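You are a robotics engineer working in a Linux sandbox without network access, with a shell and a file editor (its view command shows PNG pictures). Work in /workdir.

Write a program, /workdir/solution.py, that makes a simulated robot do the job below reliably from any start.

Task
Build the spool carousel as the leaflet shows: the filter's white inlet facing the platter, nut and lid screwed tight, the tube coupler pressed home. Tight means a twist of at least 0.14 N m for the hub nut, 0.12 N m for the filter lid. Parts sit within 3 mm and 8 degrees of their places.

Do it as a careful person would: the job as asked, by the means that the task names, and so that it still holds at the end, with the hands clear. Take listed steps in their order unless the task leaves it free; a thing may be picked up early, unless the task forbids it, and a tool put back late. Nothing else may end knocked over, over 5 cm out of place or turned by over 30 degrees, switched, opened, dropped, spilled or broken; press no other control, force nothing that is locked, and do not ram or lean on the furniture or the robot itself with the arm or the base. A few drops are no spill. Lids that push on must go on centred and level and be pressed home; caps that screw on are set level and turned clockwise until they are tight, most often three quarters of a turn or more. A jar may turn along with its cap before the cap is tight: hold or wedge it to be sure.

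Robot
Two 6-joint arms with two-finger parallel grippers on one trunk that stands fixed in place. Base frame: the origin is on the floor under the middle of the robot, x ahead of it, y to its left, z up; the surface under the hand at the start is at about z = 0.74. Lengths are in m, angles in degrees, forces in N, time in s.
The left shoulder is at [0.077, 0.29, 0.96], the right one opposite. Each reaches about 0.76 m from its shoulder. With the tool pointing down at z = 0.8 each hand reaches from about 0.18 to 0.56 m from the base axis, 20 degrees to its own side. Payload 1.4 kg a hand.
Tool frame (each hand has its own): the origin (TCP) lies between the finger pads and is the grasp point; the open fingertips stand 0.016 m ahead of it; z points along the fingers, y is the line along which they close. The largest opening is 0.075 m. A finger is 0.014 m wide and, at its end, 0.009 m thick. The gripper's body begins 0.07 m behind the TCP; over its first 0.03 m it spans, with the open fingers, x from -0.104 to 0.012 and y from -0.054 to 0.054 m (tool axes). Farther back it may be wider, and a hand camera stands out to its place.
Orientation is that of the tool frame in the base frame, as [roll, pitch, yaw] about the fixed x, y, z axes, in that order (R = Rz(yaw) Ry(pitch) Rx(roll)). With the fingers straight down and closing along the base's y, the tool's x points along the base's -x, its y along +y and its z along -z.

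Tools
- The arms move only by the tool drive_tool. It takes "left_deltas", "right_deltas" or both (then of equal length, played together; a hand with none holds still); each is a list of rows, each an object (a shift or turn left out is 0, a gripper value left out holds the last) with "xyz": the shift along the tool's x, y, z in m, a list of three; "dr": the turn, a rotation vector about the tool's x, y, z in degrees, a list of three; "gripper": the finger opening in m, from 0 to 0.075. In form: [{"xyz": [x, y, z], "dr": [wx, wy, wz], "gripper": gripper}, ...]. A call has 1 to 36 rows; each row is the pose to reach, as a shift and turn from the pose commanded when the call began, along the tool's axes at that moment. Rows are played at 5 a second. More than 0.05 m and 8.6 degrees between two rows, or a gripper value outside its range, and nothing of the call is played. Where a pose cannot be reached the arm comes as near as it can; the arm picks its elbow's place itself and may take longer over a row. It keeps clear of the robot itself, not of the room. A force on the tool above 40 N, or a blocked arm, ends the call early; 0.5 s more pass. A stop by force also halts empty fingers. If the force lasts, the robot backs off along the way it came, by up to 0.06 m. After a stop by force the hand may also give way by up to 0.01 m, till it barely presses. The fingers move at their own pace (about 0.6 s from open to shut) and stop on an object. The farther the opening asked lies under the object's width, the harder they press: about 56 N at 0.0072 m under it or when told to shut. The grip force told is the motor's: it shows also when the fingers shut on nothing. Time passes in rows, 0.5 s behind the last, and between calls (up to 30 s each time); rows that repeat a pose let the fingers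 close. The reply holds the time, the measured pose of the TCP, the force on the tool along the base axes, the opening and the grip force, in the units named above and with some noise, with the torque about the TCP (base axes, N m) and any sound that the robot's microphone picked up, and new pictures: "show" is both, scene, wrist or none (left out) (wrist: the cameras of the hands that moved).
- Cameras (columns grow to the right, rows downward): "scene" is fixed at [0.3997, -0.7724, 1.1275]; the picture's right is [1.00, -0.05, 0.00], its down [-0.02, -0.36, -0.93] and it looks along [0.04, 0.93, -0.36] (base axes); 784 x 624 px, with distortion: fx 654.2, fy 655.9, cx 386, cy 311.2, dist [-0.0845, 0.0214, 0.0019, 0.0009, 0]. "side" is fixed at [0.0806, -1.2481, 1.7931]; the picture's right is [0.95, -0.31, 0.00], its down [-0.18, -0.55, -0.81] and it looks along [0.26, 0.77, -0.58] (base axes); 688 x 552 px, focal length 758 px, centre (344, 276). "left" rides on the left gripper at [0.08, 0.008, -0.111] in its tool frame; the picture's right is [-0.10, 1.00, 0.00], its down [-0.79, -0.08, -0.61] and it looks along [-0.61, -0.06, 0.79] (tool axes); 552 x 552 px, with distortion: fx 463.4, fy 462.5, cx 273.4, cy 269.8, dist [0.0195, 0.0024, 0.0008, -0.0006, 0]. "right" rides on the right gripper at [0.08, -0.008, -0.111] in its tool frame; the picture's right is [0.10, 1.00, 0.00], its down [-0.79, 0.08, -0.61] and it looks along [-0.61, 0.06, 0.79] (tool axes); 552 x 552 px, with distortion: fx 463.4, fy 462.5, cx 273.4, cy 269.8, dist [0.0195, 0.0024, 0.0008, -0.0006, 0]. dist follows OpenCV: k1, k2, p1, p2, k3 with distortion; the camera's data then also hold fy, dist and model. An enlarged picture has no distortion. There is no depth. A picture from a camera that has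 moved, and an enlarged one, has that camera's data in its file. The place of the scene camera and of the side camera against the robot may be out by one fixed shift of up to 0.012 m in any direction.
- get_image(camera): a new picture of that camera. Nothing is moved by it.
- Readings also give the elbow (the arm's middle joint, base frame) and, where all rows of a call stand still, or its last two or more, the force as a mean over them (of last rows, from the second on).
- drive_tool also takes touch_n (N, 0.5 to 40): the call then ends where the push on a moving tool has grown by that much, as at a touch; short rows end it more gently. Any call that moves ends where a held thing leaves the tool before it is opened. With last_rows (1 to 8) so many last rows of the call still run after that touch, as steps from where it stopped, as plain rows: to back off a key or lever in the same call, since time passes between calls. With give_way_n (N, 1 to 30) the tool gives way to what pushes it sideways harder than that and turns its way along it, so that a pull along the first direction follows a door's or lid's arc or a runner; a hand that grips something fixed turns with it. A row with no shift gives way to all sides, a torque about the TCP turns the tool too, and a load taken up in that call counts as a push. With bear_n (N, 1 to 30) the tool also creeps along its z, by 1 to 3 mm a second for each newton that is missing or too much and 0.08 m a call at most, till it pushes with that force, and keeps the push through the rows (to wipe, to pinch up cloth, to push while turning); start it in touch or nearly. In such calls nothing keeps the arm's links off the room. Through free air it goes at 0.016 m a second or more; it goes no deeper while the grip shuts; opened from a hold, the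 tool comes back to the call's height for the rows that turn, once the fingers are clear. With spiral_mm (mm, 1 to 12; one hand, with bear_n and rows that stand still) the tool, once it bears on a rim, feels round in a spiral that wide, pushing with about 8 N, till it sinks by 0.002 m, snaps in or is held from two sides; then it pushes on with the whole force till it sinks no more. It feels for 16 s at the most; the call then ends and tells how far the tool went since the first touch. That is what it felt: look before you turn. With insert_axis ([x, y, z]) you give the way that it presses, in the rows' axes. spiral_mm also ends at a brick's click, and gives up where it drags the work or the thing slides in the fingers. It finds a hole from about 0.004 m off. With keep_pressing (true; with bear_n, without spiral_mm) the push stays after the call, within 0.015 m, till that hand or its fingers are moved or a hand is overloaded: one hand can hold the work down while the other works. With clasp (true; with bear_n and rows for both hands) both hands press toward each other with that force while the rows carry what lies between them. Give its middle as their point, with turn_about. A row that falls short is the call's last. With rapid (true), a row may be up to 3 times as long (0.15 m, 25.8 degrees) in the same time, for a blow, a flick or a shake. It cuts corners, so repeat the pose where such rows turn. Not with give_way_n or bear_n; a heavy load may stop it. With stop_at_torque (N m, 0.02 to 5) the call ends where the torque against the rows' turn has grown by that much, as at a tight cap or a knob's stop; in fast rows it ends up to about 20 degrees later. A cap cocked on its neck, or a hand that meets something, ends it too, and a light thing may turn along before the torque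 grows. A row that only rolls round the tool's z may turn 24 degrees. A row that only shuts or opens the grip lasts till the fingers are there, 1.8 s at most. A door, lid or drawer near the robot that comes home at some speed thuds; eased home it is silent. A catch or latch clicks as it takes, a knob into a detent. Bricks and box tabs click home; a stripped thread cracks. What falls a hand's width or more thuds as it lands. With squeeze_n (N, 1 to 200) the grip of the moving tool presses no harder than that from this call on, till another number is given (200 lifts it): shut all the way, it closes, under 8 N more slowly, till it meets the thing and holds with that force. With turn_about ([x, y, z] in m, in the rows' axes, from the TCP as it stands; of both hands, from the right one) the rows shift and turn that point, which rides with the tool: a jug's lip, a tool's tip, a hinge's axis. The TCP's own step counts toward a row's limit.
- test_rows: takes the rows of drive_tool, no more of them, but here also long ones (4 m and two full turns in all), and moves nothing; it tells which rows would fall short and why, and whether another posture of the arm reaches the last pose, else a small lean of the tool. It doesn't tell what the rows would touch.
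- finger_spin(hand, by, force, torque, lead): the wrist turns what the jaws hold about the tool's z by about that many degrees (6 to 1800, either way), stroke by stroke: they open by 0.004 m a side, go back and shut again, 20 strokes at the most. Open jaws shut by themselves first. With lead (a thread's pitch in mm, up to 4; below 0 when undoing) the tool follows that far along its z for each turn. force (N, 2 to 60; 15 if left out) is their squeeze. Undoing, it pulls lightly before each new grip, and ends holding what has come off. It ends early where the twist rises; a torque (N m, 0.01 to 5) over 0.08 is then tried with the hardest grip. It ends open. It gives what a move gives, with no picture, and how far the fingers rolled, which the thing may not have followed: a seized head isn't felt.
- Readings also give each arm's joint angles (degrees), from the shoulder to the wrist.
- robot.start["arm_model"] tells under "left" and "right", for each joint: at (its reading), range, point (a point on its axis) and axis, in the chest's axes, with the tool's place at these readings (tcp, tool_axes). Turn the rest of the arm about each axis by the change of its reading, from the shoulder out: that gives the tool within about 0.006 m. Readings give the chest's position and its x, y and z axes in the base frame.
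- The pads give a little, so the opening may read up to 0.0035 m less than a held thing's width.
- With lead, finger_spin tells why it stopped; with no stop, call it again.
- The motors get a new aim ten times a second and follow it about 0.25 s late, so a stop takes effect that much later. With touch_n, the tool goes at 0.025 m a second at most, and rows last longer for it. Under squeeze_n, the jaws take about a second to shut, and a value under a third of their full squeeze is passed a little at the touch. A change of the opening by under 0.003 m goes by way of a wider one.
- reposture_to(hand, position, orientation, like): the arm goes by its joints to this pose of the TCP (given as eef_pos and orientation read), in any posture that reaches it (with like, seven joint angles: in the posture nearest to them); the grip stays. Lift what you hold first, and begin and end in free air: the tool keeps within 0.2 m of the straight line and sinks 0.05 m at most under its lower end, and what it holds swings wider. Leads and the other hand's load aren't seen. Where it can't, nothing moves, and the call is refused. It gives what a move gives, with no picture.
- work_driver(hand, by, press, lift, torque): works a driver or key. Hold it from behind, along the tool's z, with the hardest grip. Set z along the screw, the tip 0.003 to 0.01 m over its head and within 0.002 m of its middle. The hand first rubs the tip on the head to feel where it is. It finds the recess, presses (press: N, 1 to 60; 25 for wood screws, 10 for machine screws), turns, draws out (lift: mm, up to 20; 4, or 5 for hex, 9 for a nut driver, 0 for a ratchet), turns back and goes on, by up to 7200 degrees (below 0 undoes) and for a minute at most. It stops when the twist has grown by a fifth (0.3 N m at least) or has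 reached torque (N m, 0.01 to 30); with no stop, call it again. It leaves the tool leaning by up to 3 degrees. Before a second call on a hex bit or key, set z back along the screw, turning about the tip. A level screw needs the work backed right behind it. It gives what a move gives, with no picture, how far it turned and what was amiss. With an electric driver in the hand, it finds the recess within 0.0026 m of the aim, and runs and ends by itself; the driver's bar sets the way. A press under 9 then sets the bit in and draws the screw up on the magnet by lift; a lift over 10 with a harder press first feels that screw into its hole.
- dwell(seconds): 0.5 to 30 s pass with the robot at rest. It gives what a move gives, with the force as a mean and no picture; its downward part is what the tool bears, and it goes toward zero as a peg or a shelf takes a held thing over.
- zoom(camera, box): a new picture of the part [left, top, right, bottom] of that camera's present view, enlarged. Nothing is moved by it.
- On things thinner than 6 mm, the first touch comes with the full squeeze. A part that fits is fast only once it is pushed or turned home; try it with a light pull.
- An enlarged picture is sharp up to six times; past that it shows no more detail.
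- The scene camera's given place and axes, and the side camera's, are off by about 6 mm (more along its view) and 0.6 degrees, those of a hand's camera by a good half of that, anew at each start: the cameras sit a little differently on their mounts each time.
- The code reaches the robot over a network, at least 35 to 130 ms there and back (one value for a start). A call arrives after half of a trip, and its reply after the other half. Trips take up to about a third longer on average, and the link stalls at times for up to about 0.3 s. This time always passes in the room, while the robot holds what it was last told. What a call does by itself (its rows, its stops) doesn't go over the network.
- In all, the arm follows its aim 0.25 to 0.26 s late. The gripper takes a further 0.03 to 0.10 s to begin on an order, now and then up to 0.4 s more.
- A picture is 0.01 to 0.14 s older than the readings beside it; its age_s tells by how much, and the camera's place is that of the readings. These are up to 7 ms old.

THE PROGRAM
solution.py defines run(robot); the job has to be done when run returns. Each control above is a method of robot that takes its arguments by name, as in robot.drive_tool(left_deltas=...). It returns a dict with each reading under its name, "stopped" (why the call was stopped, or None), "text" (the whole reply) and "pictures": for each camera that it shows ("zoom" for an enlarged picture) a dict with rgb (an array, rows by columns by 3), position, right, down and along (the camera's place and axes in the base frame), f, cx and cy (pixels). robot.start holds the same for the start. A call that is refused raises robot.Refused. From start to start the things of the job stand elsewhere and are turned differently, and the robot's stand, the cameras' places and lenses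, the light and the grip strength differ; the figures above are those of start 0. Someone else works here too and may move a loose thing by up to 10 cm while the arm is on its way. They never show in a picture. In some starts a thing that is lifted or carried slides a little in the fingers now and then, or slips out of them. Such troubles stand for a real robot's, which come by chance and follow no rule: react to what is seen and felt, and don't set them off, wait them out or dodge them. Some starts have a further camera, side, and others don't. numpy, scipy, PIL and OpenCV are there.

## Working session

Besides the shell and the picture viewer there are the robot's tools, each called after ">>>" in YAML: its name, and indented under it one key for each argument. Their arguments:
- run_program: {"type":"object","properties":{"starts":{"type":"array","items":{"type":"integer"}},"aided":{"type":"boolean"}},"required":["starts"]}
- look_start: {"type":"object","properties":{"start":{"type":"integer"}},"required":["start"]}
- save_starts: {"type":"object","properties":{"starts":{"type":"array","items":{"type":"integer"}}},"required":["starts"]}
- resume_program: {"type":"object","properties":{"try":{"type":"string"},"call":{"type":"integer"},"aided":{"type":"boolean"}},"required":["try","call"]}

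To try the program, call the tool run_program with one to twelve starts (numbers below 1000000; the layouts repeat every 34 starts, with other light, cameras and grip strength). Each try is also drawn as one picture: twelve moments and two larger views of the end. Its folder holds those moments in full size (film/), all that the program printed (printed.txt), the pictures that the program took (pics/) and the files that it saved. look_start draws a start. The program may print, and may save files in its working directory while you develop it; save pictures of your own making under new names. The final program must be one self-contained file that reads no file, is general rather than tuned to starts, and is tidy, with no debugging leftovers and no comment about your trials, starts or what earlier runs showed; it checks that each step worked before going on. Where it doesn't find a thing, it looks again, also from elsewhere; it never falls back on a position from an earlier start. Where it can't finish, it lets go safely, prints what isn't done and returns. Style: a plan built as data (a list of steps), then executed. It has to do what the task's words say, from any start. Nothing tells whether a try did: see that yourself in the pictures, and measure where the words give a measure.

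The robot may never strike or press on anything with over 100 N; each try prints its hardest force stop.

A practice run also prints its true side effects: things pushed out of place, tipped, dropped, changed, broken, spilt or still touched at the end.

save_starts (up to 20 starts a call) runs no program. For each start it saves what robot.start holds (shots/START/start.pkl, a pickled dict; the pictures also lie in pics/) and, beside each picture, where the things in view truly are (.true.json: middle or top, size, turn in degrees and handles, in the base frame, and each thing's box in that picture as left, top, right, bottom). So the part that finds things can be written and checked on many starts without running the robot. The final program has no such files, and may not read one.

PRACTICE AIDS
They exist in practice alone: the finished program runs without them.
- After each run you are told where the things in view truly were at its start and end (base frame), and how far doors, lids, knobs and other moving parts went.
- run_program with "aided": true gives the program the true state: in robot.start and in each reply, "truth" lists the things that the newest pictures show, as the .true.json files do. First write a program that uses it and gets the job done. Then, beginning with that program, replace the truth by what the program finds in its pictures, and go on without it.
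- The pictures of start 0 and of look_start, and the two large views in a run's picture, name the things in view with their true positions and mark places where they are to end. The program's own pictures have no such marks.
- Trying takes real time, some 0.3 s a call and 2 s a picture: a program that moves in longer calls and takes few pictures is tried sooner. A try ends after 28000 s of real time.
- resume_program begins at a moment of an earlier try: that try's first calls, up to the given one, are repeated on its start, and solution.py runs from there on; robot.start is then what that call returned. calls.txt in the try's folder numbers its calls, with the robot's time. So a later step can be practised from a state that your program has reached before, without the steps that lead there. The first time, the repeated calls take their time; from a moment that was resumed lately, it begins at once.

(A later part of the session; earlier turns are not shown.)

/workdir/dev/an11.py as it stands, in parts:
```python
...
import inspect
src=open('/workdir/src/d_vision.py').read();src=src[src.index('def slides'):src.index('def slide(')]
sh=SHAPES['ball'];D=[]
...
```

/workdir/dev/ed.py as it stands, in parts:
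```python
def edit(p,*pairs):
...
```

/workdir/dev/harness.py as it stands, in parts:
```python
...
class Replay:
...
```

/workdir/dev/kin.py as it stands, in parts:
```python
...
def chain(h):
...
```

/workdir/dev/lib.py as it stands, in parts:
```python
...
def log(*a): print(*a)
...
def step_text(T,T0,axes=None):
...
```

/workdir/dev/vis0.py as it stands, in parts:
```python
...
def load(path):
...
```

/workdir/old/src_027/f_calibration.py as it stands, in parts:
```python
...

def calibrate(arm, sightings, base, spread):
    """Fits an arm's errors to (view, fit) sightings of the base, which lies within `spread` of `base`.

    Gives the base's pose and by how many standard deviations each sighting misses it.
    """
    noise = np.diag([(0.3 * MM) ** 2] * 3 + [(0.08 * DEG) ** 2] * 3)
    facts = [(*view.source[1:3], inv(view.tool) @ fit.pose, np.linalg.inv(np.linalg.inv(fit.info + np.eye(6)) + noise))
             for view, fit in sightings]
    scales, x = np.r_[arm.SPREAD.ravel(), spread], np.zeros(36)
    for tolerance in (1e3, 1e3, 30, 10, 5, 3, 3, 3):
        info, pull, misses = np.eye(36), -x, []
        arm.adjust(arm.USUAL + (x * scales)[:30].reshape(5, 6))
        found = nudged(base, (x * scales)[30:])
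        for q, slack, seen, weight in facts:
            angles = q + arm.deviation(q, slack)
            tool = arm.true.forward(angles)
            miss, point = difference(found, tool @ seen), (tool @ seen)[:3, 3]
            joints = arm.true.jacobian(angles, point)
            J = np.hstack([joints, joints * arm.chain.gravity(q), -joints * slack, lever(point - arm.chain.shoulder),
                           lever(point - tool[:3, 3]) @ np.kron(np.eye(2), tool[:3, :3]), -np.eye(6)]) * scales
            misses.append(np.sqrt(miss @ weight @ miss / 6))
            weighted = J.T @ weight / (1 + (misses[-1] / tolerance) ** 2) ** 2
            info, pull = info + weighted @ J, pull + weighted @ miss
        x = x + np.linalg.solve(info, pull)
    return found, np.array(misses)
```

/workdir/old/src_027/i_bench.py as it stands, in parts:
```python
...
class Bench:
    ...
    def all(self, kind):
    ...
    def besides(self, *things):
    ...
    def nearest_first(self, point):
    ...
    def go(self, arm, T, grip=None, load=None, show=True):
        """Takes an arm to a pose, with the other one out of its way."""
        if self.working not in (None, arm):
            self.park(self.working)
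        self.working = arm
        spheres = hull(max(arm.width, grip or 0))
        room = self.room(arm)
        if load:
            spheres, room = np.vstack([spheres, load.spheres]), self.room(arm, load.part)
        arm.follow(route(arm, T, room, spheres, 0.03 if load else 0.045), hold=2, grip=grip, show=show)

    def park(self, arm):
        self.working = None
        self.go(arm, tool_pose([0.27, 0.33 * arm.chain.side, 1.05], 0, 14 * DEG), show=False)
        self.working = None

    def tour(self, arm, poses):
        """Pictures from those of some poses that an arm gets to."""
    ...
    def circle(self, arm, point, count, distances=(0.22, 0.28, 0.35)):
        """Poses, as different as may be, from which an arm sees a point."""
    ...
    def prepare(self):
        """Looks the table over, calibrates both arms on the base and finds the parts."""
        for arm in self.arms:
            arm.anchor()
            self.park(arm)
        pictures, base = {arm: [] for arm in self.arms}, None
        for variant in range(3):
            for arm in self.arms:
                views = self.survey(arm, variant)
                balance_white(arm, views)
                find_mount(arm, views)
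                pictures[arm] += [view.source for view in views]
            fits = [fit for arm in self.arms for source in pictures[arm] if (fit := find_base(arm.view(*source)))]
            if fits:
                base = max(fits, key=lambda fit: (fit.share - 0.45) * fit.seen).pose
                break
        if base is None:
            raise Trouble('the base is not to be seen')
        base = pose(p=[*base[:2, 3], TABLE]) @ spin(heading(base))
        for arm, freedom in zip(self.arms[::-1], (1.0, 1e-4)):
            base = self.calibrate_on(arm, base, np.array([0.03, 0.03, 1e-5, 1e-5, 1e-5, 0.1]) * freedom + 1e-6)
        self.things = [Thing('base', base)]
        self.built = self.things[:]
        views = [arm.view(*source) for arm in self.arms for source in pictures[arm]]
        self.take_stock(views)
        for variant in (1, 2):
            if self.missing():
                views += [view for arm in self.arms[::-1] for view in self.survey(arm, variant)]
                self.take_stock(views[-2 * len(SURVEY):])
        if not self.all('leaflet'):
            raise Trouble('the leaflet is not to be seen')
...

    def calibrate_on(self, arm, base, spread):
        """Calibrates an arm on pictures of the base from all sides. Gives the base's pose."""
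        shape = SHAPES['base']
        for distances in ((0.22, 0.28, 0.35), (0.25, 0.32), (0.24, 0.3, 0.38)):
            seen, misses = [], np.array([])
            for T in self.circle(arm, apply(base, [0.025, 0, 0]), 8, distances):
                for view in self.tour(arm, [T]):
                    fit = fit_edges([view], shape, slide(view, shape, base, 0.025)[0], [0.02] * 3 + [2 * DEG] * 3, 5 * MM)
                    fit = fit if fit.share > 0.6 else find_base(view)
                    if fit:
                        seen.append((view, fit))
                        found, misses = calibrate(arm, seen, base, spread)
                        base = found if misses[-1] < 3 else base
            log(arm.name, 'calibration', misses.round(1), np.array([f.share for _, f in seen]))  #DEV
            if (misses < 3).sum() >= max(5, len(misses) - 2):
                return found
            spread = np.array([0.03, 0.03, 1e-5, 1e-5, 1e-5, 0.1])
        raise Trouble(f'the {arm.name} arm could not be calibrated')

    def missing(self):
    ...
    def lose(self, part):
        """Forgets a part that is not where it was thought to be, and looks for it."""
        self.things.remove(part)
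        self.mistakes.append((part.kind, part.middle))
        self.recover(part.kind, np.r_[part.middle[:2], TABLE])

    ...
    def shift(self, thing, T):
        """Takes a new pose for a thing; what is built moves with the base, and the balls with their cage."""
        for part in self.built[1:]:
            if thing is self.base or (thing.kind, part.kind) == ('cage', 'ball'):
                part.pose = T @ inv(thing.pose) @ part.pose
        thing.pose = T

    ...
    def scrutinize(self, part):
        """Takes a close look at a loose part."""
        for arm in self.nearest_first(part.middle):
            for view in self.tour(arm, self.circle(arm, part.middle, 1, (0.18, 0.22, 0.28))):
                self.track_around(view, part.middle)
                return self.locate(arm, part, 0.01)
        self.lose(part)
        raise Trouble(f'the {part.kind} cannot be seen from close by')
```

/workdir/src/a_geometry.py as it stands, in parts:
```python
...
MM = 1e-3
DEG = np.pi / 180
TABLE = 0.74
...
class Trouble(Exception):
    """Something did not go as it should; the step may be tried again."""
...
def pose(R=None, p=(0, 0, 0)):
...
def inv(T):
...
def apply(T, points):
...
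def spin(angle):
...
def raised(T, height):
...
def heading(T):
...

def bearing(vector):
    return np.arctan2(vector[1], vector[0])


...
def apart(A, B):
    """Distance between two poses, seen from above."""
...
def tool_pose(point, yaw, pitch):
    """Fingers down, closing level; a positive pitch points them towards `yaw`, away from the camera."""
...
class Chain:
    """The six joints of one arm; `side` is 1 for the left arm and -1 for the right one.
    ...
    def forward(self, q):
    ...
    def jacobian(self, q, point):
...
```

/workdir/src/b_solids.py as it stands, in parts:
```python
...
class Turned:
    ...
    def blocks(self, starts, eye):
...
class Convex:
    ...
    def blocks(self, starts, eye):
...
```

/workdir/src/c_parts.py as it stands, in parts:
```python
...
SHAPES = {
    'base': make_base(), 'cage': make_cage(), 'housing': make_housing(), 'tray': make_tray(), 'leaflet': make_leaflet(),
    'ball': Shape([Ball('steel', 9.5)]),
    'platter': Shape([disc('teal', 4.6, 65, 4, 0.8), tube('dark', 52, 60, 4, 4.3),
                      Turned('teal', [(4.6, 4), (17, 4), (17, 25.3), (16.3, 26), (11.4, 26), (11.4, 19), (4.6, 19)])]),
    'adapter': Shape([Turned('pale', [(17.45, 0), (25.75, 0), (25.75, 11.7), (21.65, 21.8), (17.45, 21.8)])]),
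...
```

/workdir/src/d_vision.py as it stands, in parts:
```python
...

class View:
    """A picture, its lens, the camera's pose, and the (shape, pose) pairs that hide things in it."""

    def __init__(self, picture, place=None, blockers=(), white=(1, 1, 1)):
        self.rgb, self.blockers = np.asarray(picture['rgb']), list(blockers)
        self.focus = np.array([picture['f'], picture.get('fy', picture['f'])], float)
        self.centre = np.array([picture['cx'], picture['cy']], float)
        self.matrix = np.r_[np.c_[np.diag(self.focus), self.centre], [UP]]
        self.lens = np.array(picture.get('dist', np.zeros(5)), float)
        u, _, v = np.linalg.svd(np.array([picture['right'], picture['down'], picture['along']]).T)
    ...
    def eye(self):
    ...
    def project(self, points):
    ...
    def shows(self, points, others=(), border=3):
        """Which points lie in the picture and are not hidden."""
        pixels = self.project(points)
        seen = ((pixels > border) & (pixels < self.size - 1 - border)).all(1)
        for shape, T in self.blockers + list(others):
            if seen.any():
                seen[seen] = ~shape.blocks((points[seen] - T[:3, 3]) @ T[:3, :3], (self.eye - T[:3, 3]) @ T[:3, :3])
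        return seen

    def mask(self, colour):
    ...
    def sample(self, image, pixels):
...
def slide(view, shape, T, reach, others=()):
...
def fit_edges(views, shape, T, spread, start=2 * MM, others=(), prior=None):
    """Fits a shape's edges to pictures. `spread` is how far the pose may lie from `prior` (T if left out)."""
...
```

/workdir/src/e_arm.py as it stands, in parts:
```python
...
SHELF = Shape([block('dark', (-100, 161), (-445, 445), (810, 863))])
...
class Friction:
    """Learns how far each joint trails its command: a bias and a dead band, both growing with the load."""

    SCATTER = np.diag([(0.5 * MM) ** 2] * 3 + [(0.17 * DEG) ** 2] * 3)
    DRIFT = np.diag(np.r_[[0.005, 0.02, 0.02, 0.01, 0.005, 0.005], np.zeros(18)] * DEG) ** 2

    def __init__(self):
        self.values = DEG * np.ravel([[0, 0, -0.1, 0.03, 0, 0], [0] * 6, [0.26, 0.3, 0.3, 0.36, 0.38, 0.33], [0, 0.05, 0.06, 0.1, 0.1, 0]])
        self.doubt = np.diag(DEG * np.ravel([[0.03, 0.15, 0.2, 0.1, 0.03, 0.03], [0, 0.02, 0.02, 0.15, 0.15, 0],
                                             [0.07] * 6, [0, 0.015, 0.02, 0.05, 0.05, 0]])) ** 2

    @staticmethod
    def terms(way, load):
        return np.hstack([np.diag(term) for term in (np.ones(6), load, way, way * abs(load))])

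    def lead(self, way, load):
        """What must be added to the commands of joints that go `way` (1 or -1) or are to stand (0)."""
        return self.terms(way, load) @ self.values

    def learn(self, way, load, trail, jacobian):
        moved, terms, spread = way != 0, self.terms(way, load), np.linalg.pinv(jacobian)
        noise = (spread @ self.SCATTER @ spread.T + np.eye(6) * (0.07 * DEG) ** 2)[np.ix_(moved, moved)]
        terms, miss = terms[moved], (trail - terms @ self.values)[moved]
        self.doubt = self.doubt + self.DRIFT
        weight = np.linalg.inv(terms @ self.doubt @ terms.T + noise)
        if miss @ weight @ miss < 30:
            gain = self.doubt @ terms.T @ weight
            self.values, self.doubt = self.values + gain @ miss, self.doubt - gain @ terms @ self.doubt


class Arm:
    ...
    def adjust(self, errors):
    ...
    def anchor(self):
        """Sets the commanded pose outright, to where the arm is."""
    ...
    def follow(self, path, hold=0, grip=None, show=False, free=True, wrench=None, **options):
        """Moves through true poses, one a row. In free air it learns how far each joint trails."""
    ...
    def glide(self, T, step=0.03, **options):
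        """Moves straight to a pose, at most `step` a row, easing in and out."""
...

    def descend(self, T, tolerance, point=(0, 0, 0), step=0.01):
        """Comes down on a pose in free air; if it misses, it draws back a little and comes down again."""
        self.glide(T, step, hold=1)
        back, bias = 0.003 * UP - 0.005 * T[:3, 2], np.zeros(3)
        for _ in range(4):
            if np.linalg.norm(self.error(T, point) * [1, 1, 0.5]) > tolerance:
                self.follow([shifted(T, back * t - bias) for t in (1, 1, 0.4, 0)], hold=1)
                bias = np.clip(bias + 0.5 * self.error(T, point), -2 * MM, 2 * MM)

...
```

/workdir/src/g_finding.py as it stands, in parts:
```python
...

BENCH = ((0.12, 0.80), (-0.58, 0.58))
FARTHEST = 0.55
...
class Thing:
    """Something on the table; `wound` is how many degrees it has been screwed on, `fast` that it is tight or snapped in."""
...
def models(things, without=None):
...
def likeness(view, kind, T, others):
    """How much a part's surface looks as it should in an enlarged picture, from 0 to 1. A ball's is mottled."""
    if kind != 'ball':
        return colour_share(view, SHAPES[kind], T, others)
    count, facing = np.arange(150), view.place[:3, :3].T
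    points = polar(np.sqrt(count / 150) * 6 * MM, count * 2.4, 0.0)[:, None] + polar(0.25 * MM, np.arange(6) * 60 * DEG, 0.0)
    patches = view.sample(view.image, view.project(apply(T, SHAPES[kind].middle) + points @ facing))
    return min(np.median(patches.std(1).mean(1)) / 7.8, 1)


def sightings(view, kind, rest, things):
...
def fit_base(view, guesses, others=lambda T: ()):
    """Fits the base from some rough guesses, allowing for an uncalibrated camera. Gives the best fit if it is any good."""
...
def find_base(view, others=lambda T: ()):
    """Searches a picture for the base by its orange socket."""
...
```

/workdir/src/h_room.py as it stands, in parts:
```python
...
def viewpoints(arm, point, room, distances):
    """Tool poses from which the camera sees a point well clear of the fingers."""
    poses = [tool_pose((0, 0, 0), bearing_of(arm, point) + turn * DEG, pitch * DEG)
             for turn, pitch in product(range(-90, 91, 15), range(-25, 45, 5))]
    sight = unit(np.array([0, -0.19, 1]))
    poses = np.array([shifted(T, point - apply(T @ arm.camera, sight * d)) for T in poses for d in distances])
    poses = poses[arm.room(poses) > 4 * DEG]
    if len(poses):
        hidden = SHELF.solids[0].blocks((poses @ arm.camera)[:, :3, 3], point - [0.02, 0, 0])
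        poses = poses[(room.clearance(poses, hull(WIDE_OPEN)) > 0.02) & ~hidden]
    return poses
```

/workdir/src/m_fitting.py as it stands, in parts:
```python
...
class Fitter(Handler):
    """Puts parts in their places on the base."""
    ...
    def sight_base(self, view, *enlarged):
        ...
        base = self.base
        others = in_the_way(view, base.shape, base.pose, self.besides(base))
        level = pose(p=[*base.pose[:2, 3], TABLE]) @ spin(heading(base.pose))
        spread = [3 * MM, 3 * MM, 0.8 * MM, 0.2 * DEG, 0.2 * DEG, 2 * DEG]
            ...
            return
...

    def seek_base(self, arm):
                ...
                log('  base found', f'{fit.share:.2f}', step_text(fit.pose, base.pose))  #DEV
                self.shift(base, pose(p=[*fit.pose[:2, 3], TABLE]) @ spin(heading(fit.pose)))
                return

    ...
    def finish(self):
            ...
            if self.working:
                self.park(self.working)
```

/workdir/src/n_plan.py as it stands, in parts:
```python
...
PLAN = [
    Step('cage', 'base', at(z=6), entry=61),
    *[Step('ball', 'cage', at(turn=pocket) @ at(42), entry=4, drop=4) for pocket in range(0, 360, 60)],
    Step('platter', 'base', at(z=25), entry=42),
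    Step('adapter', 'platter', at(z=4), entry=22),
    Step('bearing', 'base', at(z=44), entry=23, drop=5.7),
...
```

```bash
cd /workdir/dev; cat ed.py; cat > _e.py <<'E'
from ed import edit
edit('src/i_bench.py',('''        base = pose(p=[*base[:2, 3], TABLE]) @ spin(heading(base))
        for arm, freedom in zip(self.arms[::-1], (1.0, 1e-4)):
            base = self.calibrate_on(arm, base, np.array([0.03, 0.03, 1e-5, 1e-5, 1e-5, 0.1]) * freedom + 1e-6)
        self.things = [Thing('base', base)]
''','''        self.things = [Thing('base', self.calibrate_both(on_table(base)))]
'''),
('''    def calibrate_on(self, arm, base, spread):
        """Calibrates an arm on pictures of the base from all sides. Gives the base's pose."""
        shape = SHAPES['base']
        for distances in ((0.22, 0.28, 0.35), (0.25, 0.32), (0.24, 0.3, 0.38)):
            seen, misses = [], np.array([])
            for T in self.circle(arm, apply(base, [0.025, 0, 0]), 8, distances):
                for view in self.tour(arm, [T]):
                    fit = fit_edges([view], shape, slide(view, shape, base, 0.025)[0], [0.02] * 3 + [2 * DEG] * 3, 5 * MM)
                    fit = fit if fit.share > 0.6 else find_base(view)
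                    if fit:
                        seen.append((view, fit))
                        found, misses = calibrate(arm, seen, base, spread)
                        base = found if misses[-1] < 3 else base
            log(arm.name, 'calibration', misses.round(1), np.array([f.share for _, f in seen]))  #DEV
            if (misses < 3).sum() >= max(5, len(misses) - 2):
                return found
            spread = np.array([0.03, 0.03, 1e-5, 1e-5, 1e-5, 0.1])
        raise Trouble(f'the {arm.name} arm could not be calibrated')
''','''    def calibrate_both(self, base):
        """Calibrates the arms in turn, till they agree on where the base is. Gives its pose."""
        for turn, arm in enumerate(self.arms[::-1] * 3):
            before, (base, seen) = base, self.calibrate_on(arm, base)
            log('  agree', step_text(base, before))  #DEV
            if turn and apart(base, before) < 0.018 and abs(heading(inv(before) @ base)) < 3 * DEG:
                return calibrate(arm, seen, before, 1e-5)[0]
        raise Trouble('the arms do not agree on where the base is')

    def calibrate_on(self, arm, base):
        """Calibrates an arm on pictures of the base from all sides. Gives the base's pose and the sightings."""
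        for distances in ((0.22, 0.28, 0.35), (0.25, 0.32), (0.24, 0.3, 0.38)):
            seen, misses = [], np.array([])
            for T in self.circle(arm, apply(base, [0.025, 0, 0]), 8, distances):
                for view in self.tour(arm, [T]):
                    fit = fit_base(view, [raised(base, z) @ spin(turn * DEG) for z in (0, 0.02, -0.02) for turn in (0, -6, 6, -12, 12)])
                    fit = fit if fit and fit.share > 0.74 else find_base(view)
                    if fit and fit.share > 0.74:
                        seen.append((view, fit))
                        base, misses = calibrate(arm, seen, on_table(seen[0][1].pose), 1)
            log(arm.name, 'calibration', misses.round(1), np.array([f.share for _, f in seen]))  #DEV
            if (misses < 3).sum() >= max(5, len(misses) - 2):
                return base, seen
            base = on_table(seen[-1][1].pose) if seen else base
            arm.adjust(arm.USUAL)
        raise Trouble(f'the {arm.name} arm could not be calibrated')
'''),
('''        self.things.remove(part)
        self.mistakes.append''','''        self.things.remove(part)
        self.mistakes.append'''),
('''        for arm in self.nearest_first(part.middle):
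            for view in self.tour(arm, self.circle(arm, part.middle, 1, (0.18, 0.22, 0.28))):
''','''        dots, others = apply(part.pose, part.shape.dots), models(t for t in self.things if t.top > part.top)
        for arm in self.nearest_first(part.middle):
            poses = sorted(self.circle(arm, part.middle, 8, (0.18, 0.22, 0.28)),
                           key=lambda T: round(hidden(dots, (T @ arm.camera)[:3, 3], others).mean(), 1))
            for view in self.tour(arm, poses[:1]):
'''),
('''        for part in self.built[1:]:
            if thing is self.base or (thing.kind, part.kind) == ('cage', 'ball'):
                part.pose''','''        for part in self.besides(thing):
            if (part in self.built or part.wound > 0) and (thing is self.base or (thing.kind, part.kind) == ('cage', 'ball')):
                part.pose'''))
edit('src/f_calibration.py',('''def calibrate(arm, sightings, base, spread):
    """Fits an arm's errors to (view, fit) sightings of the base, which lies within `spread` of `base`.
''','''def calibrate(arm, sightings, base, freedom):
    """Fits an arm's errors to (view, fit) sightings of the base; `freedom`, up to 1, is how far it may lie from `base`.
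'''),('np.r_[arm.SPREAD.ravel(), spread], np.zeros(36)','np.r_[arm.SPREAD.ravel(), np.array([0.1, 0.1, 1e-5, 1e-5, 1e-5, 0.3]) * freedom], np.zeros(36)'))
edit('src/a_geometry.py',('''def bearing(vector):''','''def on_table(T):
    """A pose laid flat on the table."""
    return pose(p=[*T[:2, 3], TABLE]) @ spin(heading(T))


def bearing(vector):'''))
edit('src/m_fitting.py',("level = pose(p=[*base.pose[:2, 3], TABLE]) @ spin(heading(base.pose))","level = on_table(base.pose)"),
("self.shift(base, pose(p=[*fit.pose[:2, 3], TABLE]) @ spin(heading(fit.pose)))","self.shift(base, on_table(fit.pose))"))
edit('src/d_vision.py',('''class View:
''','''def hidden(points, eye, models):
    """Which points are hidden from an eye by any of some (shape, pose) pairs."""
    hit = np.zeros(len(points), bool)
    for shape, T in models:
        if not hit.all():
            hit[~hit] = shape.blocks((points[~hit] - T[:3, 3]) @ T[:3, :3], (eye - T[:3, 3]) @ T[:3, :3])
    return hit


class View:
'''),('''        for shape, T in self.blockers + list(others):
            if seen.any():
                seen[seen] = ~shape.blocks((points[seen] - T[:3, 3]) @ T[:3, :3], (self.eye - T[:3, 3]) @ T[:3, :3])
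        return seen
''','''        seen[seen] = ~hidden(points[seen], self.eye, self.blockers + list(others))
        return seen
'''))
edit('src/h_room.py',("hidden = SHELF","behind_shelf = SHELF"),("& ~hidden]","& ~behind_shelf]"))
edit('src/g_finding.py',('''    patches = view.sample(view.image, view.project(apply(T, SHAPES[kind].middle) + points @ facing))
    return min(np.median(patches.std(1).mean(1)) / 7.8, 1)
''','''    points = apply(T, SHAPES[kind].middle) + points @ facing
    seen = view.shows(points[:, 0] - facing[2] * 6 * MM, others)
    return min(np.median(view.sample(view.image, view.project(points))[seen].std(1).mean(1)) / 7.8, 1) if seen.sum() > 30 else 0.0
'''),("BENCH = ((0.12, 0.80)","BENCH = ((0.15, 0.80)"))
E
python3 _e.py; cat > an27.py <<'E'
from lib import *
def unpack(s): return (dict(s[0],rgb=cv2.imdecode(s[0]['rgb'],1)),*s[1:])
for f in sorted(glob.glob('/workdir/runs/027_start*/prep.pkl'))[int(sys.argv[1])::2]:
    o=pickle.load(open(f,'rb'));R=Replay(f.split('/')[-2]);b=Fitter(R,PLAN);print(f)
    for a in b.arms: a.mount,a.white=o['arms'][a.name][1:]
    it={h:iter(o['ring'][h]) for h in o['ring']}
    b.circle=lambda arm,*a:[0]*8
    b.tour=lambda arm,P:[arm.view(*unpack(s)) for s in [next(it[arm.name],None)] if s]
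    try: base=b.calibrate_both(o['prior']['right']);print(step_text(base,o['things'][0][1]))
    except Trouble as e: print(e)
E
(python3 an27.py 0 > /tmp/a.txt 2>&1 & python3 an27.py 1 > /tmp/b.txt 2>&1; wait); cat /tmp/a.txt /tmp/b.txt | grep -v prep
```

```text
def edit(p,*pairs):
    p='/workdir/'+p;s=open(p).read()
    for a,b in pairs:
        assert s.count(a)==1,(p,a,s.count(a))
        s=s.replace(a,b)
    open(p,'w').write(s)
right calibration [0.5 0.6 1.  0.7 0.9 0.9 0.5 1. ] [0.95 0.94 0.93 0.95 0.93 0.93 0.95 0.92]
  agree (-6.1 -2.0 0.0 | -0.0 0.0 -0.5)
left calibration [0.5 0.3 0.5 0.4 0.6 0.6 0.3 0.4] [0.93 0.91 0.93 0.91 0.95 0.94 0.89 0.92]
  agree (-4.5 3.9 -0.0 | 0.0 -0.0 0.7)
(-1.1 0.7 -0.0 | 0.0 -0.0 0.1)
right calibration [0.4 0.2 0.7 0.8 1.3 0.7 0.8 0.8] [0.92 0.91 0.96 0.93 0.94 0.93 0.92 0.94]
  agree (-13.5 -20.5 -0.0 | 0.0 0.0 -0.4)
left calibration [0.5 0.6 0.7 0.3 0.7 0.4 0.5 0.9] [0.91 0.86 0.93 0.9  0.89 0.91 0.93 0.9 ]
  agree (1.8 -1.3 0.0 | 0.0 -0.0 0.3)
(-0.4 0.3 0.0 | -0.0 -0.0 0.1)
right calibration [0.5 1.1 0.8 0.4 0.5 0.9 0.9 0.6] [0.96 0.94 0.92 0.94 0.93 0.96 0.91 0.94]
  agree (2.1 4.0 0.0 | -0.0 0.0 -0.8)
left calibration [0.5 0.9 0.6 0.6 0.8 0.6 0.5 0.6] [0.9  0.83 0.92 0.88 0.85 0.91 0.91 0.91]
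  agree (1.0 6.8 -0.0 | 0.0 -0.0 0.9)
(0.1 -0.1 -0.0 | 0.0 -0.0 0.0)
right calibration [0.2 0.3] [0.92 0.92]
right calibration [0.6 0.6 0.7 0.3 0.6] [0.87 0.96 0.82 0.87 0.85]
  agree (36.4 -13.3 0.0 | -0.0 0.0 -3.3)
left calibration [0.5 0.7 0.5 0.5 0.7 0.4 0.4 0.4] [0.92 0.79 0.92 0.85 0.91 0.89 0.94 0.88]
  agree (1.6 5.9 -0.0 | -0.0 -0.0 0.2)
(-1.3 3.1 -0.0 | -0.0 -0.0 0.2)
right calibration [0.9 0.8 0.5 0.6 0.5 0.6 1.  0.7] [0.92 0.94 0.87 0.9  0.91 0.96 0.91 0.95]
  agree (1.6 1.2 0.0 | 0.0 0.0 3.0)
left calibration [0.6 0.9 1.2 0.7 1.1 0.8 1.2 0.5] [0.84 0.79 0.9  0.95 0.85 0.92 0.89 0.93]
  agree (3.0 13.9 0.0 | 0.0 0.0 1.2)
(0.0 -0.0 -0.0 | 0.0 -0.0 0.0)
right calibration [0.5 0.6 0.8 0.2 0.8 0.7 0.6 0.7] [0.91 0.92 0.89 0.91 0.91 0.89 0.91 0.92]
  agree (22.7 6.3 -0.0 | 0.0 0.0 2.6)
left calibration [0.4 1.1 0.5 1.1 0.5 0.6 0.9 0.7] [0.87 0.91 0.89 0.87 0.89 0.92 0.92 0.93]
  agree (-16.7 -4.0 0.0 | 0.0 0.0 -0.2)
(-0.0 0.0 0.0 | -0.0 -0.0 -0.0)
right calibration [0.4 1.  0.8 0.5 1.2 1.1 1.3 0.7] [0.9  0.9  0.9  0.81 0.89 0.85 0.88 0.83]
  agree (-1.9 17.4 0.0 | 0.0 0.0 -0.1)
left calibration [0.4 0.8 0.7 0.8 0.5 0.9 0.6 0.5] [0.88 0.84 0.89 0.89 0.86 0.88 0.92 0.89]
  agree (-14.9 -5.7 0.0 | 0.0 0.0 -0.3)
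(0.3 -0.2 -0.0 | 0.0 -0.0 -0.0)
right calibration [0.4 0.3 0.8 0.4 1.3 0.5 0.7 0.4] [0.95 0.94 0.92 0.94 0.95 0.93 0.94 0.86]
  agree (30.2 14.8 0.0 | 0.0 0.0 0.3)
left calibration [0.4 0.9 0.4 0.5 0.7 1.1 0.6 0.8] [0.88 0.87 0.95 0.89 0.88 0.92 0.91 0.93]
  agree (-13.3 -2.2 0.0 | 0.0 -0.0 -0.2)
(-0.3 0.2 -0.0 | -0.0 -0.0 0.0)
```

```bash
cd /workdir/dev; sed -i 's/apart(base, before) < 0.018 and abs(heading(inv(before) @ base)) < 3 \* DEG/apart(base, before) < 0.028 and abs(heading(inv(before) @ base)) < 4 * DEG/' ../src/i_bench.py; cat an18.py; python3 - <<'E'
import pickle,collections
for s in (8,13):
    D,S=pickle.load(open(f'/workdir/runs/027_start{s}/follow.pkl','rb'));print(len(D),D[0].keys(),collections.Counter((d['who'][0],d['who'][1],d.get('free')) for d in D))
E
```

```text
"""replays a run and records every follow() call, and the bench at each step"""
from lib import *
import lib,inspect,copy
lib.log=lambda *a:None
for name in sys.argv[1:]:
    R=Replay(name);D=[];f0=Arm.follow
    def spy(a,path,hold=0,grip=None,show=False,free=True,wrench=None,**o):
        who=[f.function for f in inspect.stack(0)[1:5]];q0,s0,v0=a.q.copy(),a.slack.copy(),a.friction.values.copy();P0=a.pose
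        f0(a,path,hold,grip,show,free,wrench,**o)
        D.append(dict(n=R.n,arm=a.name,who=who,rows=len(path),q0=q0,s0=s0,q=a.q.copy(),want=a.motors(path[-1]),cmd=a.command,T=path[-1],P0=P0,P=a.pose,v=v0,play=a.play.copy(),g=a.chain.gravity(a.q),grip=grip,load=b.load.part.kind if b.load else None,way=W[0]))
    W=[None];l0=Friction.lead
    def lead(s,way,load): W[0]=way.copy();return l0(s,way,load)
    Arm.follow=spy;Friction.lead=lead
    b=Fitter(R,PLAN);S=[]
    try:
        b.prepare()
        for step in PLAN:
            S.append(dict(n=R.n,things=[(t.kind,t.pose.copy(),t in b.built) for t in b.things],clutter=b.clutter,wall=b.wall,area=b.area.points,arms=[(a.errors.copy(),a.mount.copy(),a.white.copy()) for a in b.arms]))
            b.perform(step)
    except (End,Trouble) as e: print(name,'ended',R.n,e)
    Arm.follow=f0;Friction.lead=l0
    pickle.dump((D,S),open(f'/workdir/runs/{name}/follow.pkl','wb'));print(name,len(D),R.n,flush=True)
942 dict_keys(['n', 'arm', 'who', 'rows', 'q0', 's0', 'q', 'want', 'cmd', 'T', 'P0', 'P', 'v', 'play', 'g', 'grip', 'load', 'way']) Counter({('go', 'tour', None): 368, ('push', 'turn', None): 93, ('glide', 'descend', None): 59, ('descend', 'seize', None): 56, ('go', 'park', None): 51, ('grip', 'seize', None): 38, ('glide', 'approach', None): 31, ('glide', 'sink', None): 27, ('go', 'approach', None): 25, ('grip', 'approach', None): 24, ('grip', 'regrip', None): 22, ('descend', 'insert', None): 21, ('grip', 'release', None): 19, ('withdraw', 'release', None): 19, ('lift', 'fetch', None): 18, ('go', 'carry', None): 18, ('withdraw', 'regain', None): 12, ('push', 'press', None): 12, ('regrip', 'stroke', None): 11, ('descend', 'regrip', None): 7, ('glide', 'set_down', None): 4, ('push', 'screw', None): 4, ('glide', 'back_out', None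): 3})
618 dict_keys(['n', 'arm', 'who', 'rows', 'q0', 's0', 'q', 'want', 'cmd', 'T', 'P0', 'P', 'v', 'play', 'g', 'grip', 'load', 'way']) Counter({('push', 'turn', None): 156, ('glide', 'descend', None): 62, ('glide', 'sink', None): 39, ('push', 'press', None): 38, ('grip', 'regrip', None): 34, ('go', 'tour', None): 33, ('descend', 'insert', None): 25, ('glide', 'approach', None): 22, ('go', 'carry', None): 22, ('grip', 'seize', None): 21, ('go', 'approach', None): 19, ('grip', 'approach', None): 19, ('lift', 'fetch', None): 19, ('grip', 'release', None): 19, ('withdraw', 'release', None): 19, ('descend', 'seize', None): 17, ('regrip', 'stroke', None): 17, ('go', 'park', None): 12, ('descend', 'regrip', None): 9, ('glide', 'back_out', None): 8, ('push', 'screw', None): 4, ('glide', 'set_down', None): 4})
```

```bash
cd /workdir/dev; cat > an28.py <<'E'
from lib import *
def sim(D,arm,drift,hub,rev,learn_seize):
    F=Friction();v0=F.values.copy();P0=F.doubt.copy();ch=Chain(1 if arm=='left' else -1);E=[]
    for d in D:
        if d['arm']!=arm or d['who'][0] in('push','grip','lift') or d['who'][1] in('sink','back_out','set_down'): continue
        way=d['way']*(abs(d['want']-d['q0'])>.35*DEG) if d['who'][0]!='descend' else d['way']
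        J=ch.jacobian(d['q'],ch.forward(d['q'])[:3,3]);trail=d['cmd']-d['q'];terms=F.terms(way,d['g']);m=way!=0
        if np.isnan(trail).any(): continue
        miss=(trail-terms@F.values)*m;blocked='seize' in d['who'][:3] and 'descend' in d['who'][:2] or 'regrip' in d['who'][:3] and 'descend' in d['who'][:2]
        if 'descend' in d['who'][:2] and not blocked or d['who'][1]=='approach': E.append((J@miss)[:3]/MM)
        if blocked and not learn_seize: continue
        sp=np.linalg.pinv(J);N=(sp@F.SCATTER@sp.T+np.eye(6)*(.07*DEG)**2)[np.ix_(m,m)];t=terms[m];miss=miss[m]
        F.values=v0+(F.values-v0)*(1-rev);F.doubt=F.doubt*(1-rev)**2+P0*(1-(1-rev)**2)+F.DRIFT*drift
        S=t@F.doubt@t.T+N;k=miss@np.linalg.solve(S,miss)
        if hub==0 and k>30: continue
        if hub: S=t@F.doubt@t.T+N*max(1,k/hub)
        G=F.doubt@t.T@np.linalg.inv(S);F.values=F.values+G@miss;F.doubt=F.doubt-G@t@F.doubt
    return np.array(E)
DD=[pickle.load(open(f'/workdir/runs/027_start{s}/follow.pkl','rb'))[0] for s in(8,13)]
for par in [(1,0,0,1),(1,0,0,0),(1,10,0,0),(.1,10,0,0),(0,10,0,0),(0,10,.002,0),(0,10,.01,0),(0,6,.002,0),(0,20,.002,0),(0,10,.002,1)]:
    print(par,[np.sqrt((sim(D,a,*par)**2).mean(0)).round(2) for D in DD for a in('left','right')])
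E
python3 an28.py
```

```text
(1, 0, 0, 1) [array([0.7 , 0.55, 0.92]), array([1.44, 1.21, 3.17]), array([0.94, 0.86, 1.49]), array([1.12, 0.96, 1.33])]
(1, 0, 0, 0) [array([0.69, 0.54, 0.93]), array([1.38, 1.25, 3.69]), array([0.93, 0.86, 1.51]), array([1.14, 0.99, 1.28])]
(1, 10, 0, 0) [array([0.69, 0.55, 0.92]), array([1.39, 1.24, 3.52]), array([0.93, 0.86, 1.54]), array([1.17, 1.  , 1.25])]
(0.1, 10, 0, 0) [array([0.67, 0.55, 0.94]), array([1.38, 1.34, 3.9 ]), array([0.94, 0.84, 1.57]), array([1.2 , 1.05, 1.19])]
(0, 10, 0, 0) [array([0.67, 0.55, 0.94]), array([1.39, 1.39, 4.09]), array([0.94, 0.83, 1.59]), array([1.21, 1.06, 1.18])]
(0, 10, 0.002, 0) [array([0.67, 0.56, 0.93]), array([1.36, 1.19, 3.37]), array([0.94, 0.86, 1.55]), array([1.13, 1.  , 1.24])]
(0, 10, 0.01, 0) [array([0.69, 0.57, 0.92]), array([1.45, 1.18, 3.26]), array([0.93, 0.88, 1.53]), array([1.09, 0.96, 1.36])]
(0, 6, 0.002, 0) [array([0.67, 0.57, 0.94]), array([1.36, 1.23, 3.49]), array([0.94, 0.87, 1.57]), array([1.12, 1.02, 1.21])]
(0, 20, 0.002, 0) [array([0.68, 0.55, 0.93]), array([1.38, 1.18, 3.23]), array([0.94, 0.86, 1.54]), array([1.13, 0.98, 1.27])]
(0, 10, 0.002, 1) [array([0.68, 0.57, 0.93]), array([1.84, 1.53, 5.66]), array([0.95, 0.86, 1.55]), array([1.07, 0.95, 1.29])]
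```

```bash
cd /workdir/dev; cat > an29.py <<'E'
from lib import *
D=pickle.load(open(f'/workdir/runs/027_start8/follow.pkl','rb'))[0];F=Friction()
for d in D:
    if d['arm']=='right' and d['who'][0] not in('push','grip','lift') and d['who'][1] not in('sink','back_out','set_down') and (d['n']<40 or d['n']>100) and d['who'][1]!='tour' and d['who'][0]!='descend':
        print(d['n'],d['who'][0][:5],d['who'][1][:7].ljust(7),d['who'][2][:6].ljust(6),'trail',((d['cmd']-d['q'])/DEG)[1:4],'dflt',(F.lead(d['way'],d['g'])/DEG)[1:4],'move',((d['want']-d['q0'])/DEG)[1:4].round(0),'g',d['g'][1:4].round(1),'z %.0f'%(d['T'][2,3]/MM))
E
python3 an29.py | head -70
```

```text
4 go park    prepar trail [-0.58  0.34  0.02] dflt [-0.47  0.52 -0.39] move [-20.   6.  -1.] g [3.3 5.3 0.6] z 1050
38 go park    go     trail [-0.45  0.42  0.31] dflt [-0.48  0.51  0.44] move [-35.   7.  15.] g [3.5 5.2 0.5] z 1050
150 go approac seize  trail [ 0.54  0.07 -1.09] dflt [ 0.94 -0.73 -0.4 ] move [ 73. -44. -36.] g [12.8  5.5  0.7] z 801
153 glide approac seize  trail [ 0.74  0.03 -0.79] dflt [ 0.95 -0.73 -0.4 ] move [ 3. -0. -2.] g [12.9  5.5  0.7] z 782
155 glide descend seize  trail [ 1.19  0.74 -1.19] dflt [ 0.95  0.53 -0.4 ] move [ 2.  2. -3.] g [13.   5.4  0.7] z 760
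162 glide descend seize  trail [ 1.49 -0.59  0.35] dflt [ 0.95 -0.73  0.46] move [ 1. -1.  1.] g [13.   5.4  0.7] z 760
169 glide descend seize  trail [ 1.72 -0.55  0.48] dflt [ 0.95 -0.73  0.46] move [ 1. -1.  1.] g [13.   5.4  0.7] z 760
177 withd regain  perfor trail [-1.25 -0.53  0.59] dflt [-0.95 -0.73  0.46] move [-2. -2.  3.] g [12.9  5.5  0.7] z 786
178 go approac seize  trail [-0.97 -0.28  0.09] dflt [-0.94 -0.73  0.45] move [-2. -1.  5.] g [12.8  5.4  0.6] z 801
181 glide approac seize  trail [ 0.8   0.31 -0.44] dflt [ 0.94  0.52 -0.39] move [ 0.  2. -4.] g [12.8  5.4  0.6] z 782
183 glide descend seize  trail [ 1.99  0.62 -1.38] dflt [ 0.94  0.52 -0.39] move [ 1.  1. -3.] g [12.8  5.3  0.6] z 760
190 glide descend seize  trail [ 1.76  1.1  -1.66] dflt [ 0.94  0.52 -0.39] move [ 0.  1. -1.] g [12.8  5.3  0.6] z 760
197 glide descend seize  trail [-0.33  1.26 -1.39] dflt [-0.94  0.52 -0.39] move [-0.  1. -1.] g [12.8  5.3  0.6] z 760
205 withd regain  perfor trail [-1.14 -0.12 -0.02] dflt [-0.94 -0.72  0.45] move [-2. -1.  3.] g [12.8  5.4  0.6] z 785
206 go approac seize  trail [ 0.62 -0.47  0.17] dflt [ 0.95 -0.73  0.45] move [ 0. -5.  5.] g [13.   5.5  0.6] z 801
209 glide approac seize  trail [ 0.42  1.07 -1.24] dflt [ 0.95  0.52 -0.39] move [ 1.  1. -3.] g [13.   5.4  0.6] z 782
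211 glide descend seize  trail [ 1.96  0.95 -1.99] dflt [ 0.95  0.52 -0.39] move [ 0.  3. -4.] g [13.   5.4  0.6] z 760
218 glide descend seize  trail [-0.39  0.91 -0.92] dflt [-0.95  0.53 -0.39] move [-0.  1. -1.] g [13.   5.4  0.6] z 760
225 glide descend seize  trail [ 2.23  1.01 -1.59] dflt [ 0.95  0.52 -0.39] move [ 0.  0. -1.] g [13.   5.4  0.6] z 760
233 withd regain  perfor trail [-1.41 -0.14  0.21] dflt [-0.95 -0.73  0.45] move [-2. -2.  4.] g [13.   5.4  0.6] z 786
234 go approac seize  trail [ 0.46  1.2  -0.76] dflt [ 0.95  0.5  -0.34] move [  7. -13.  21.] g [13.   5.   0.1] z 801
237 glide approac seize  trail [-1.16 -0.27 -0.04] dflt [-0.94  0.49 -0.34] move [-4.  9. -5.] g [12.8  4.9  0.1] z 782
250 go park    go     trail [-0.33  0.33  0.4 ] dflt [-0.48  0.51  0.44] move [-16.   2.   9.] g [3.6 5.2 0.5] z 1050
262 go approac seize  trail [ 0.81 -0.51 -0.62] dflt [ 0.93 -0.7  -0.34] move [ 76. -50. -15.] g [12.5  4.9  0.1] z 800
265 glide approac seize  trail [ 1.1  -0.35 -0.06] dflt [ 0.93 -0.7  -0.34] move [ 1. -0. -2.] g [12.6  4.9  0.1] z 782
267 glide descend seize  trail [ 2.01  1.16 -1.99] dflt [ 0.93  0.49 -0.34] move [ 1.  2. -3.] g [12.6  4.9  0.1] z 761
273 go carry   insert trail [-0.81  0.13 -0.3 ] dflt [-0.94  0.51 -0.35] move [-2. -8.  7.] g [12.7  5.1  0.2] z 837
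276 glide descend insert trail [ 1.79 -0.05 -0.27] dflt [ 0.94  0.5  -0.35] move [  2.   9. -11.] g [12.8  5.   0.2] z 777
286 withd release attemp trail [-0.74 -1.16  0.55] dflt [-0.94 -0.71  0.41] move [-2. -2.  4.] g [12.8  5.1  0.2] z 795
289 go park    go     trail [-0.3   0.3   0.48] dflt [-0.48  0.51  0.44] move [-81.  56.  16.] g [3.7 5.2 0.5] z 1050
438 go approac seize  trail [ 0.61 -0.09 -1.1 ] dflt [ 0.97 -0.75 -0.44] move [  3.  -1. -14.] g [13.5  5.9  1.1] z 794
441 glide approac seize  trail [-0.27  0.6  -0.64] dflt [-0.98  0.55 -0.44] move [-1.  2. -2.] g [13.5  5.9  1.1] z 775
443 glide approac seize  trail [-1.47  0.65 -0.68] dflt [-0.97  0.55 -0.44] move [-2.  4. -2.] g [13.4  5.8  1.1] z 776
444 glide descend seize  trail [ 2.57  0.6  -1.89] dflt [ 0.97  0.55 -0.44] move [ 0.  1. -2.] g [13.4  5.8  1.1] z 761
451 go carry   set_do trail [ 1.18 -0.37  0.22] dflt [ 0.86  0.51 -0.44] move [-17.  34. -14.] g [11.3  5.1  1.1] z 782
456 withd release set_do trail [-1.37 -0.53  0.19] dflt [-0.87 -0.71  0.5 ] move [-2. -0.  2.] g [11.5  5.1  1.1] z 777
457 go park    go     trail [-0.35  0.15  0.57] dflt [-0.49  0.51  0.44] move [-62.  10.  73.] g [3.7 5.2 0.5] z 1050
684 go approac seize  trail [ 0.83 -0.54 -0.11] dflt [ 0.89 -0.7  -0.37] move [ 64. -31. -31.] g [11.8  5.   0.4] z 801
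687 glide approac seize  trail [ 0.73 -0.46 -0.29] dflt [ 0.9  -0.7   0.03] move [ 1. -1.  0.] g [12.   5.   0.3] z 782
689 glide descend seize  trail [ 1.7   0.53 -1.18] dflt [ 0.9   0.5  -0.37] move [-0.  1. -2.] g [12.   4.9  0.4] z 767
696 go carry   insert trail [-0.59  0.03 -0.09] dflt [-0.88  0.52 -0.37] move [-10.  -8.  16.] g [11.5  5.4  0.4] z 894
698 glide descend insert trail [ 1.47  0.59 -0.37] dflt [ 0.89  0.52 -0.37] move [ 1.  1. -2.] g [11.7  5.4  0.4] z 873
707 withd release attemp trail [ 0.65  0.13 -0.05] dflt [ 0.9  -0.72  0.43] move [-0. -7.  7.] g [11.9  5.4  0.4] z 895
711 withd regain  perfor trail [ 0.75 -0.65  0.32] dflt [ 0.9  -0.72  0.43] move [ 0. -1.  1.] g [12.   5.3  0.4] z 890
712 go park    go     trail [-0.63  0.51  0.4 ] dflt [-0.49  0.51  0.43] move [-66.  51.  12.] g [3.7 5.2 0.4] z 1050
725 go approac seize  trail [ 0.65 -0.45 -0.49] dflt [ 0.81 -0.67 -0.36] move [ 52.  -6. -43.] g [10.2  4.6  0.3] z 794
728 glide approac seize  trail [ 0.58 -0.2  -0.76] dflt [ 0.82 -0.67 -0.36] move [ 1. -1. -1.] g [10.4  4.5  0.3] z 776
730 glide descend seize  trail [ 2.36  0.66 -1.77] dflt [ 0.82  0.47 -0.37] move [ 0.  1. -3.] g [10.4  4.4  0.4] z 760
737 go carry   insert trail [ 1.09 -0.02  0.13] dflt [ 0.87  0.51 -0.36] move [  2. -31.  30.] g [11.4  5.2  0.3] z 893
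739 glide descend insert trail [ 1.61 -0.14 -0.57] dflt [ 0.88 -0.71 -0.36] move [ 2. -2.  0.] g [11.6  5.2  0.3] z 873
755 regri stroke  tighte trail [-0.95  0.32  0.24] dflt [-0.86  0.49  0.39] move [ 0. -3.  2.] g [11.2  4.9 -0. ] z 868
756 glide descend regrip trail [-0.85  1.02 -0.85] dflt [-0.86  0.49 -0.33] move [-1.  0. -0.] g [11.2  4.9 -0. ] z 864
763 withd release screw  trail [-0.96 -0.91  0.74] dflt [-0.87 -0.69  0.4 ] move [-1. -6.  8.] g [11.3  4.9 -0.1] z 877
765 withd regain  perfor trail [ 0.09 -1.32  1.01] dflt [-0.87 -0.69  0.4 ] move [-0. -2.  3.] g [11.3  4.9 -0.1] z 877
766 go park    go     trail [-0.44  0.42  0.09] dflt [-0.49  0.51 -0.37] move [-63.  45.   0.] g [3.8 5.2 0.4] z 1050
779 go approac seize  trail [ 1.25 -1.44  0.34] dflt [ 0.86 -0.71 -0.35] move [ 57. -39. -11.] g [11.3  5.1  0.2] z 881
781 go park    go     trail [-1.16  1.02  0.29] dflt [-0.49  0.51  0.43] move [-60.  37.  13.] g [3.8 5.2 0.4] z 1050
802 go park    go     trail [-0.98  0.69  0.46] dflt [-0.49  0.51  0.43] move [-16.   2.   9.] g [3.8 5.2 0.4] z 1050
820 go park    go     trail [-0.8   0.74  0.41] dflt [-0.49  0.51  0.43] move [-17.   4.   9.] g [3.8 5.2 0.4] z 1050
839 withd regain  perfor trail [ 0.43 -0.62  0.34] dflt [ 0.61 -0.71  0.41] move [ 0. -1.  1.] g [6.2 5.2 0.2] z 995
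840 go park    go     trail [-1.05  0.81  0.51] dflt [-0.49  0.51  0.43] move [-19.   3.   8.] g [3.8 5.2 0.4] z 1050
861 go park    go     trail [-0.93  0.64  0.5 ] dflt [-0.49  0.51  0.43] move [-17.   2.   9.] g [3.8 5.2 0.4] z 1050
879 go park    go     trail [-0.8   0.66  0.68] dflt [-0.49  0.51  0.43] move [-18.   4.   8.] g [3.8 5.2 0.4] z 1050
898 withd regain  perfor trail [ 0.34 -0.46  0.26] dflt [ 0.61 -0.71  0.41] move [ 0. -1.  1.] g [6.2 5.2 0.2] z 997
899 go park    go     trail [-0.91  0.78  0.48] dflt [-0.49  0.51  0.43] move [-19.   4.   8.] g [3.8 5.2 0.4] z 1050
920 go park    go     trail [-0.87  0.82  0.4 ] dflt [-0.49  0.51  0.43] move [-16.   2.   9.] g [3.8 5.2 0.4] z 1050
938 go park    go     trail [-0.87  0.79  0.36] dflt [-0.49  0.51  0.43] move [-17.   3.   9.] g [3.8 5.2 0.4] z 1050
957 withd regain  perfor trail [ 0.53 -0.64  0.24] dflt [ 0.61 -0.71  0.41] move [ 0. -1.  1.] g [6.2 5.2 0.2] z 995
958 go park    go     trail [-0.98  0.81  0.45] dflt [-0.49  0.51  0.43] move [-19.   3.   8.] g [3.8 5.2 0.4] z 1050
979 go park    go     trail [-1.06  0.96  0.32] dflt [-0.49  0.51  0.43] move [-16.   2.   9.] g [3.8 5.2 0.4] z 1050
```

```bash
cd /workdir/dev; cat > _e.py <<'E'
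from ed import edit
edit('src/e_arm.py',('''        self.doubt = self.doubt + self.DRIFT
        weight = np.linalg.inv(terms @ self.doubt @ terms.T + noise)
        if miss @ weight @ miss < 30:
            gain = self.doubt @ terms.T @ weight
            self.values, self.doubt = self.values + gain @ miss, self.doubt - gain @ terms @ self.doubt
''','''        doubt = self.doubt + self.DRIFT
        surprise = miss @ np.linalg.solve(terms @ doubt @ terms.T + noise, miss)
        gain = doubt @ terms.T @ np.linalg.inv(terms @ doubt @ terms.T + noise * max(surprise / 12, 1))
        self.values, self.doubt = self.values + gain @ miss, doubt - gain @ terms @ doubt
'''),('[0.005, 0.02, 0.02, 0.01, 0.005, 0.005]','[0.003, 0.01, 0.01, 0.005, 0.003, 0.003]'),
('''    def descend(self, T, tolerance, point=(0, 0, 0), step=0.01):
        """Comes down on a pose in free air; if it misses, it draws back a little and comes down again."""
        self.glide(T, step, hold=1)
''','''    def descend(self, T, tolerance, point):
        """Comes down on a pose; if it misses, it draws back a little and comes down again."""
        self.glide(T, 0.01, hold=1, free=False)
'''),("for t in (1, 1, 0.4, 0)], hold=1)","for t in (1, 1, 0.4, 0)], hold=1, free=False)"))
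edit('src/i_bench.py',('''        if self.working not in (None, arm):
            self.park(self.working)
        self.working = arm
''','''        if self.working is not arm:
            if self.working:
                self.park()
            arm.anchor()
        self.working = arm
'''),('''    def park(self, arm):
        self.working = None
        self.go(arm, tool_pose([0.27, 0.33 * arm.chain.side, 1.05], 0, 14 * DEG), show=False)
        self.working = None
''','''    def park(self):
        """Takes the working arm out of the way."""
        self.go(self.working, tool_pose([0.27, 0.33 * self.working.chain.side, 1.05], 0, 14 * DEG), show=False)
        self.working = None
'''),('''        for arm in self.arms:
            arm.anchor()
            self.park(arm)
''','''        for self.working in self.arms:
            self.working.anchor()
            self.park()
'''))
edit('src/m_fitting.py',("self.park(self.working)","self.park()"))
E
python3 _e.py; grep -n "def anchor" -A9 ../src/e_arm.py; grep -h "stopped" ../runs/02[37]_start*/log.txt | cut -c1-330 | sort | uniq | head
```

```text
189:    def anchor(self):
190-        """Sets the commanded pose outright, to where the arm is."""
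191-        T = self.chain.forward(self.q)
192-        angles = Rotation.from_matrix(T[:3, :3]).as_euler('xyz', degrees=True)
193-        with suppress(self.robot.Refused):
194-            self.take(self.robot.reposture_to(hand=self.name, position=T[:3, 3].tolist(), orientation=angles.tolist()))
195-        self.aim, self.goal = T, self.pose
196-
197-    def pushing(self, q, wrench):
198-        """What must be added to the motors' commands for the tool to exert a wrench."""
[264] TROUBLE the left arm was stopped: stopped in row 10 (left hand): the held thing left the tool; the commanded pose is now the measured one
[494] TROUBLE the left arm was stopped: row 1 (row 1: the arm would meet the robot's body; short by 0.004 m and 1.0 degrees)
[775] TROUBLE the left arm was stopped: stopped in row 1 (left hand): the held thing left the tool; the commanded pose is now the measured one
```

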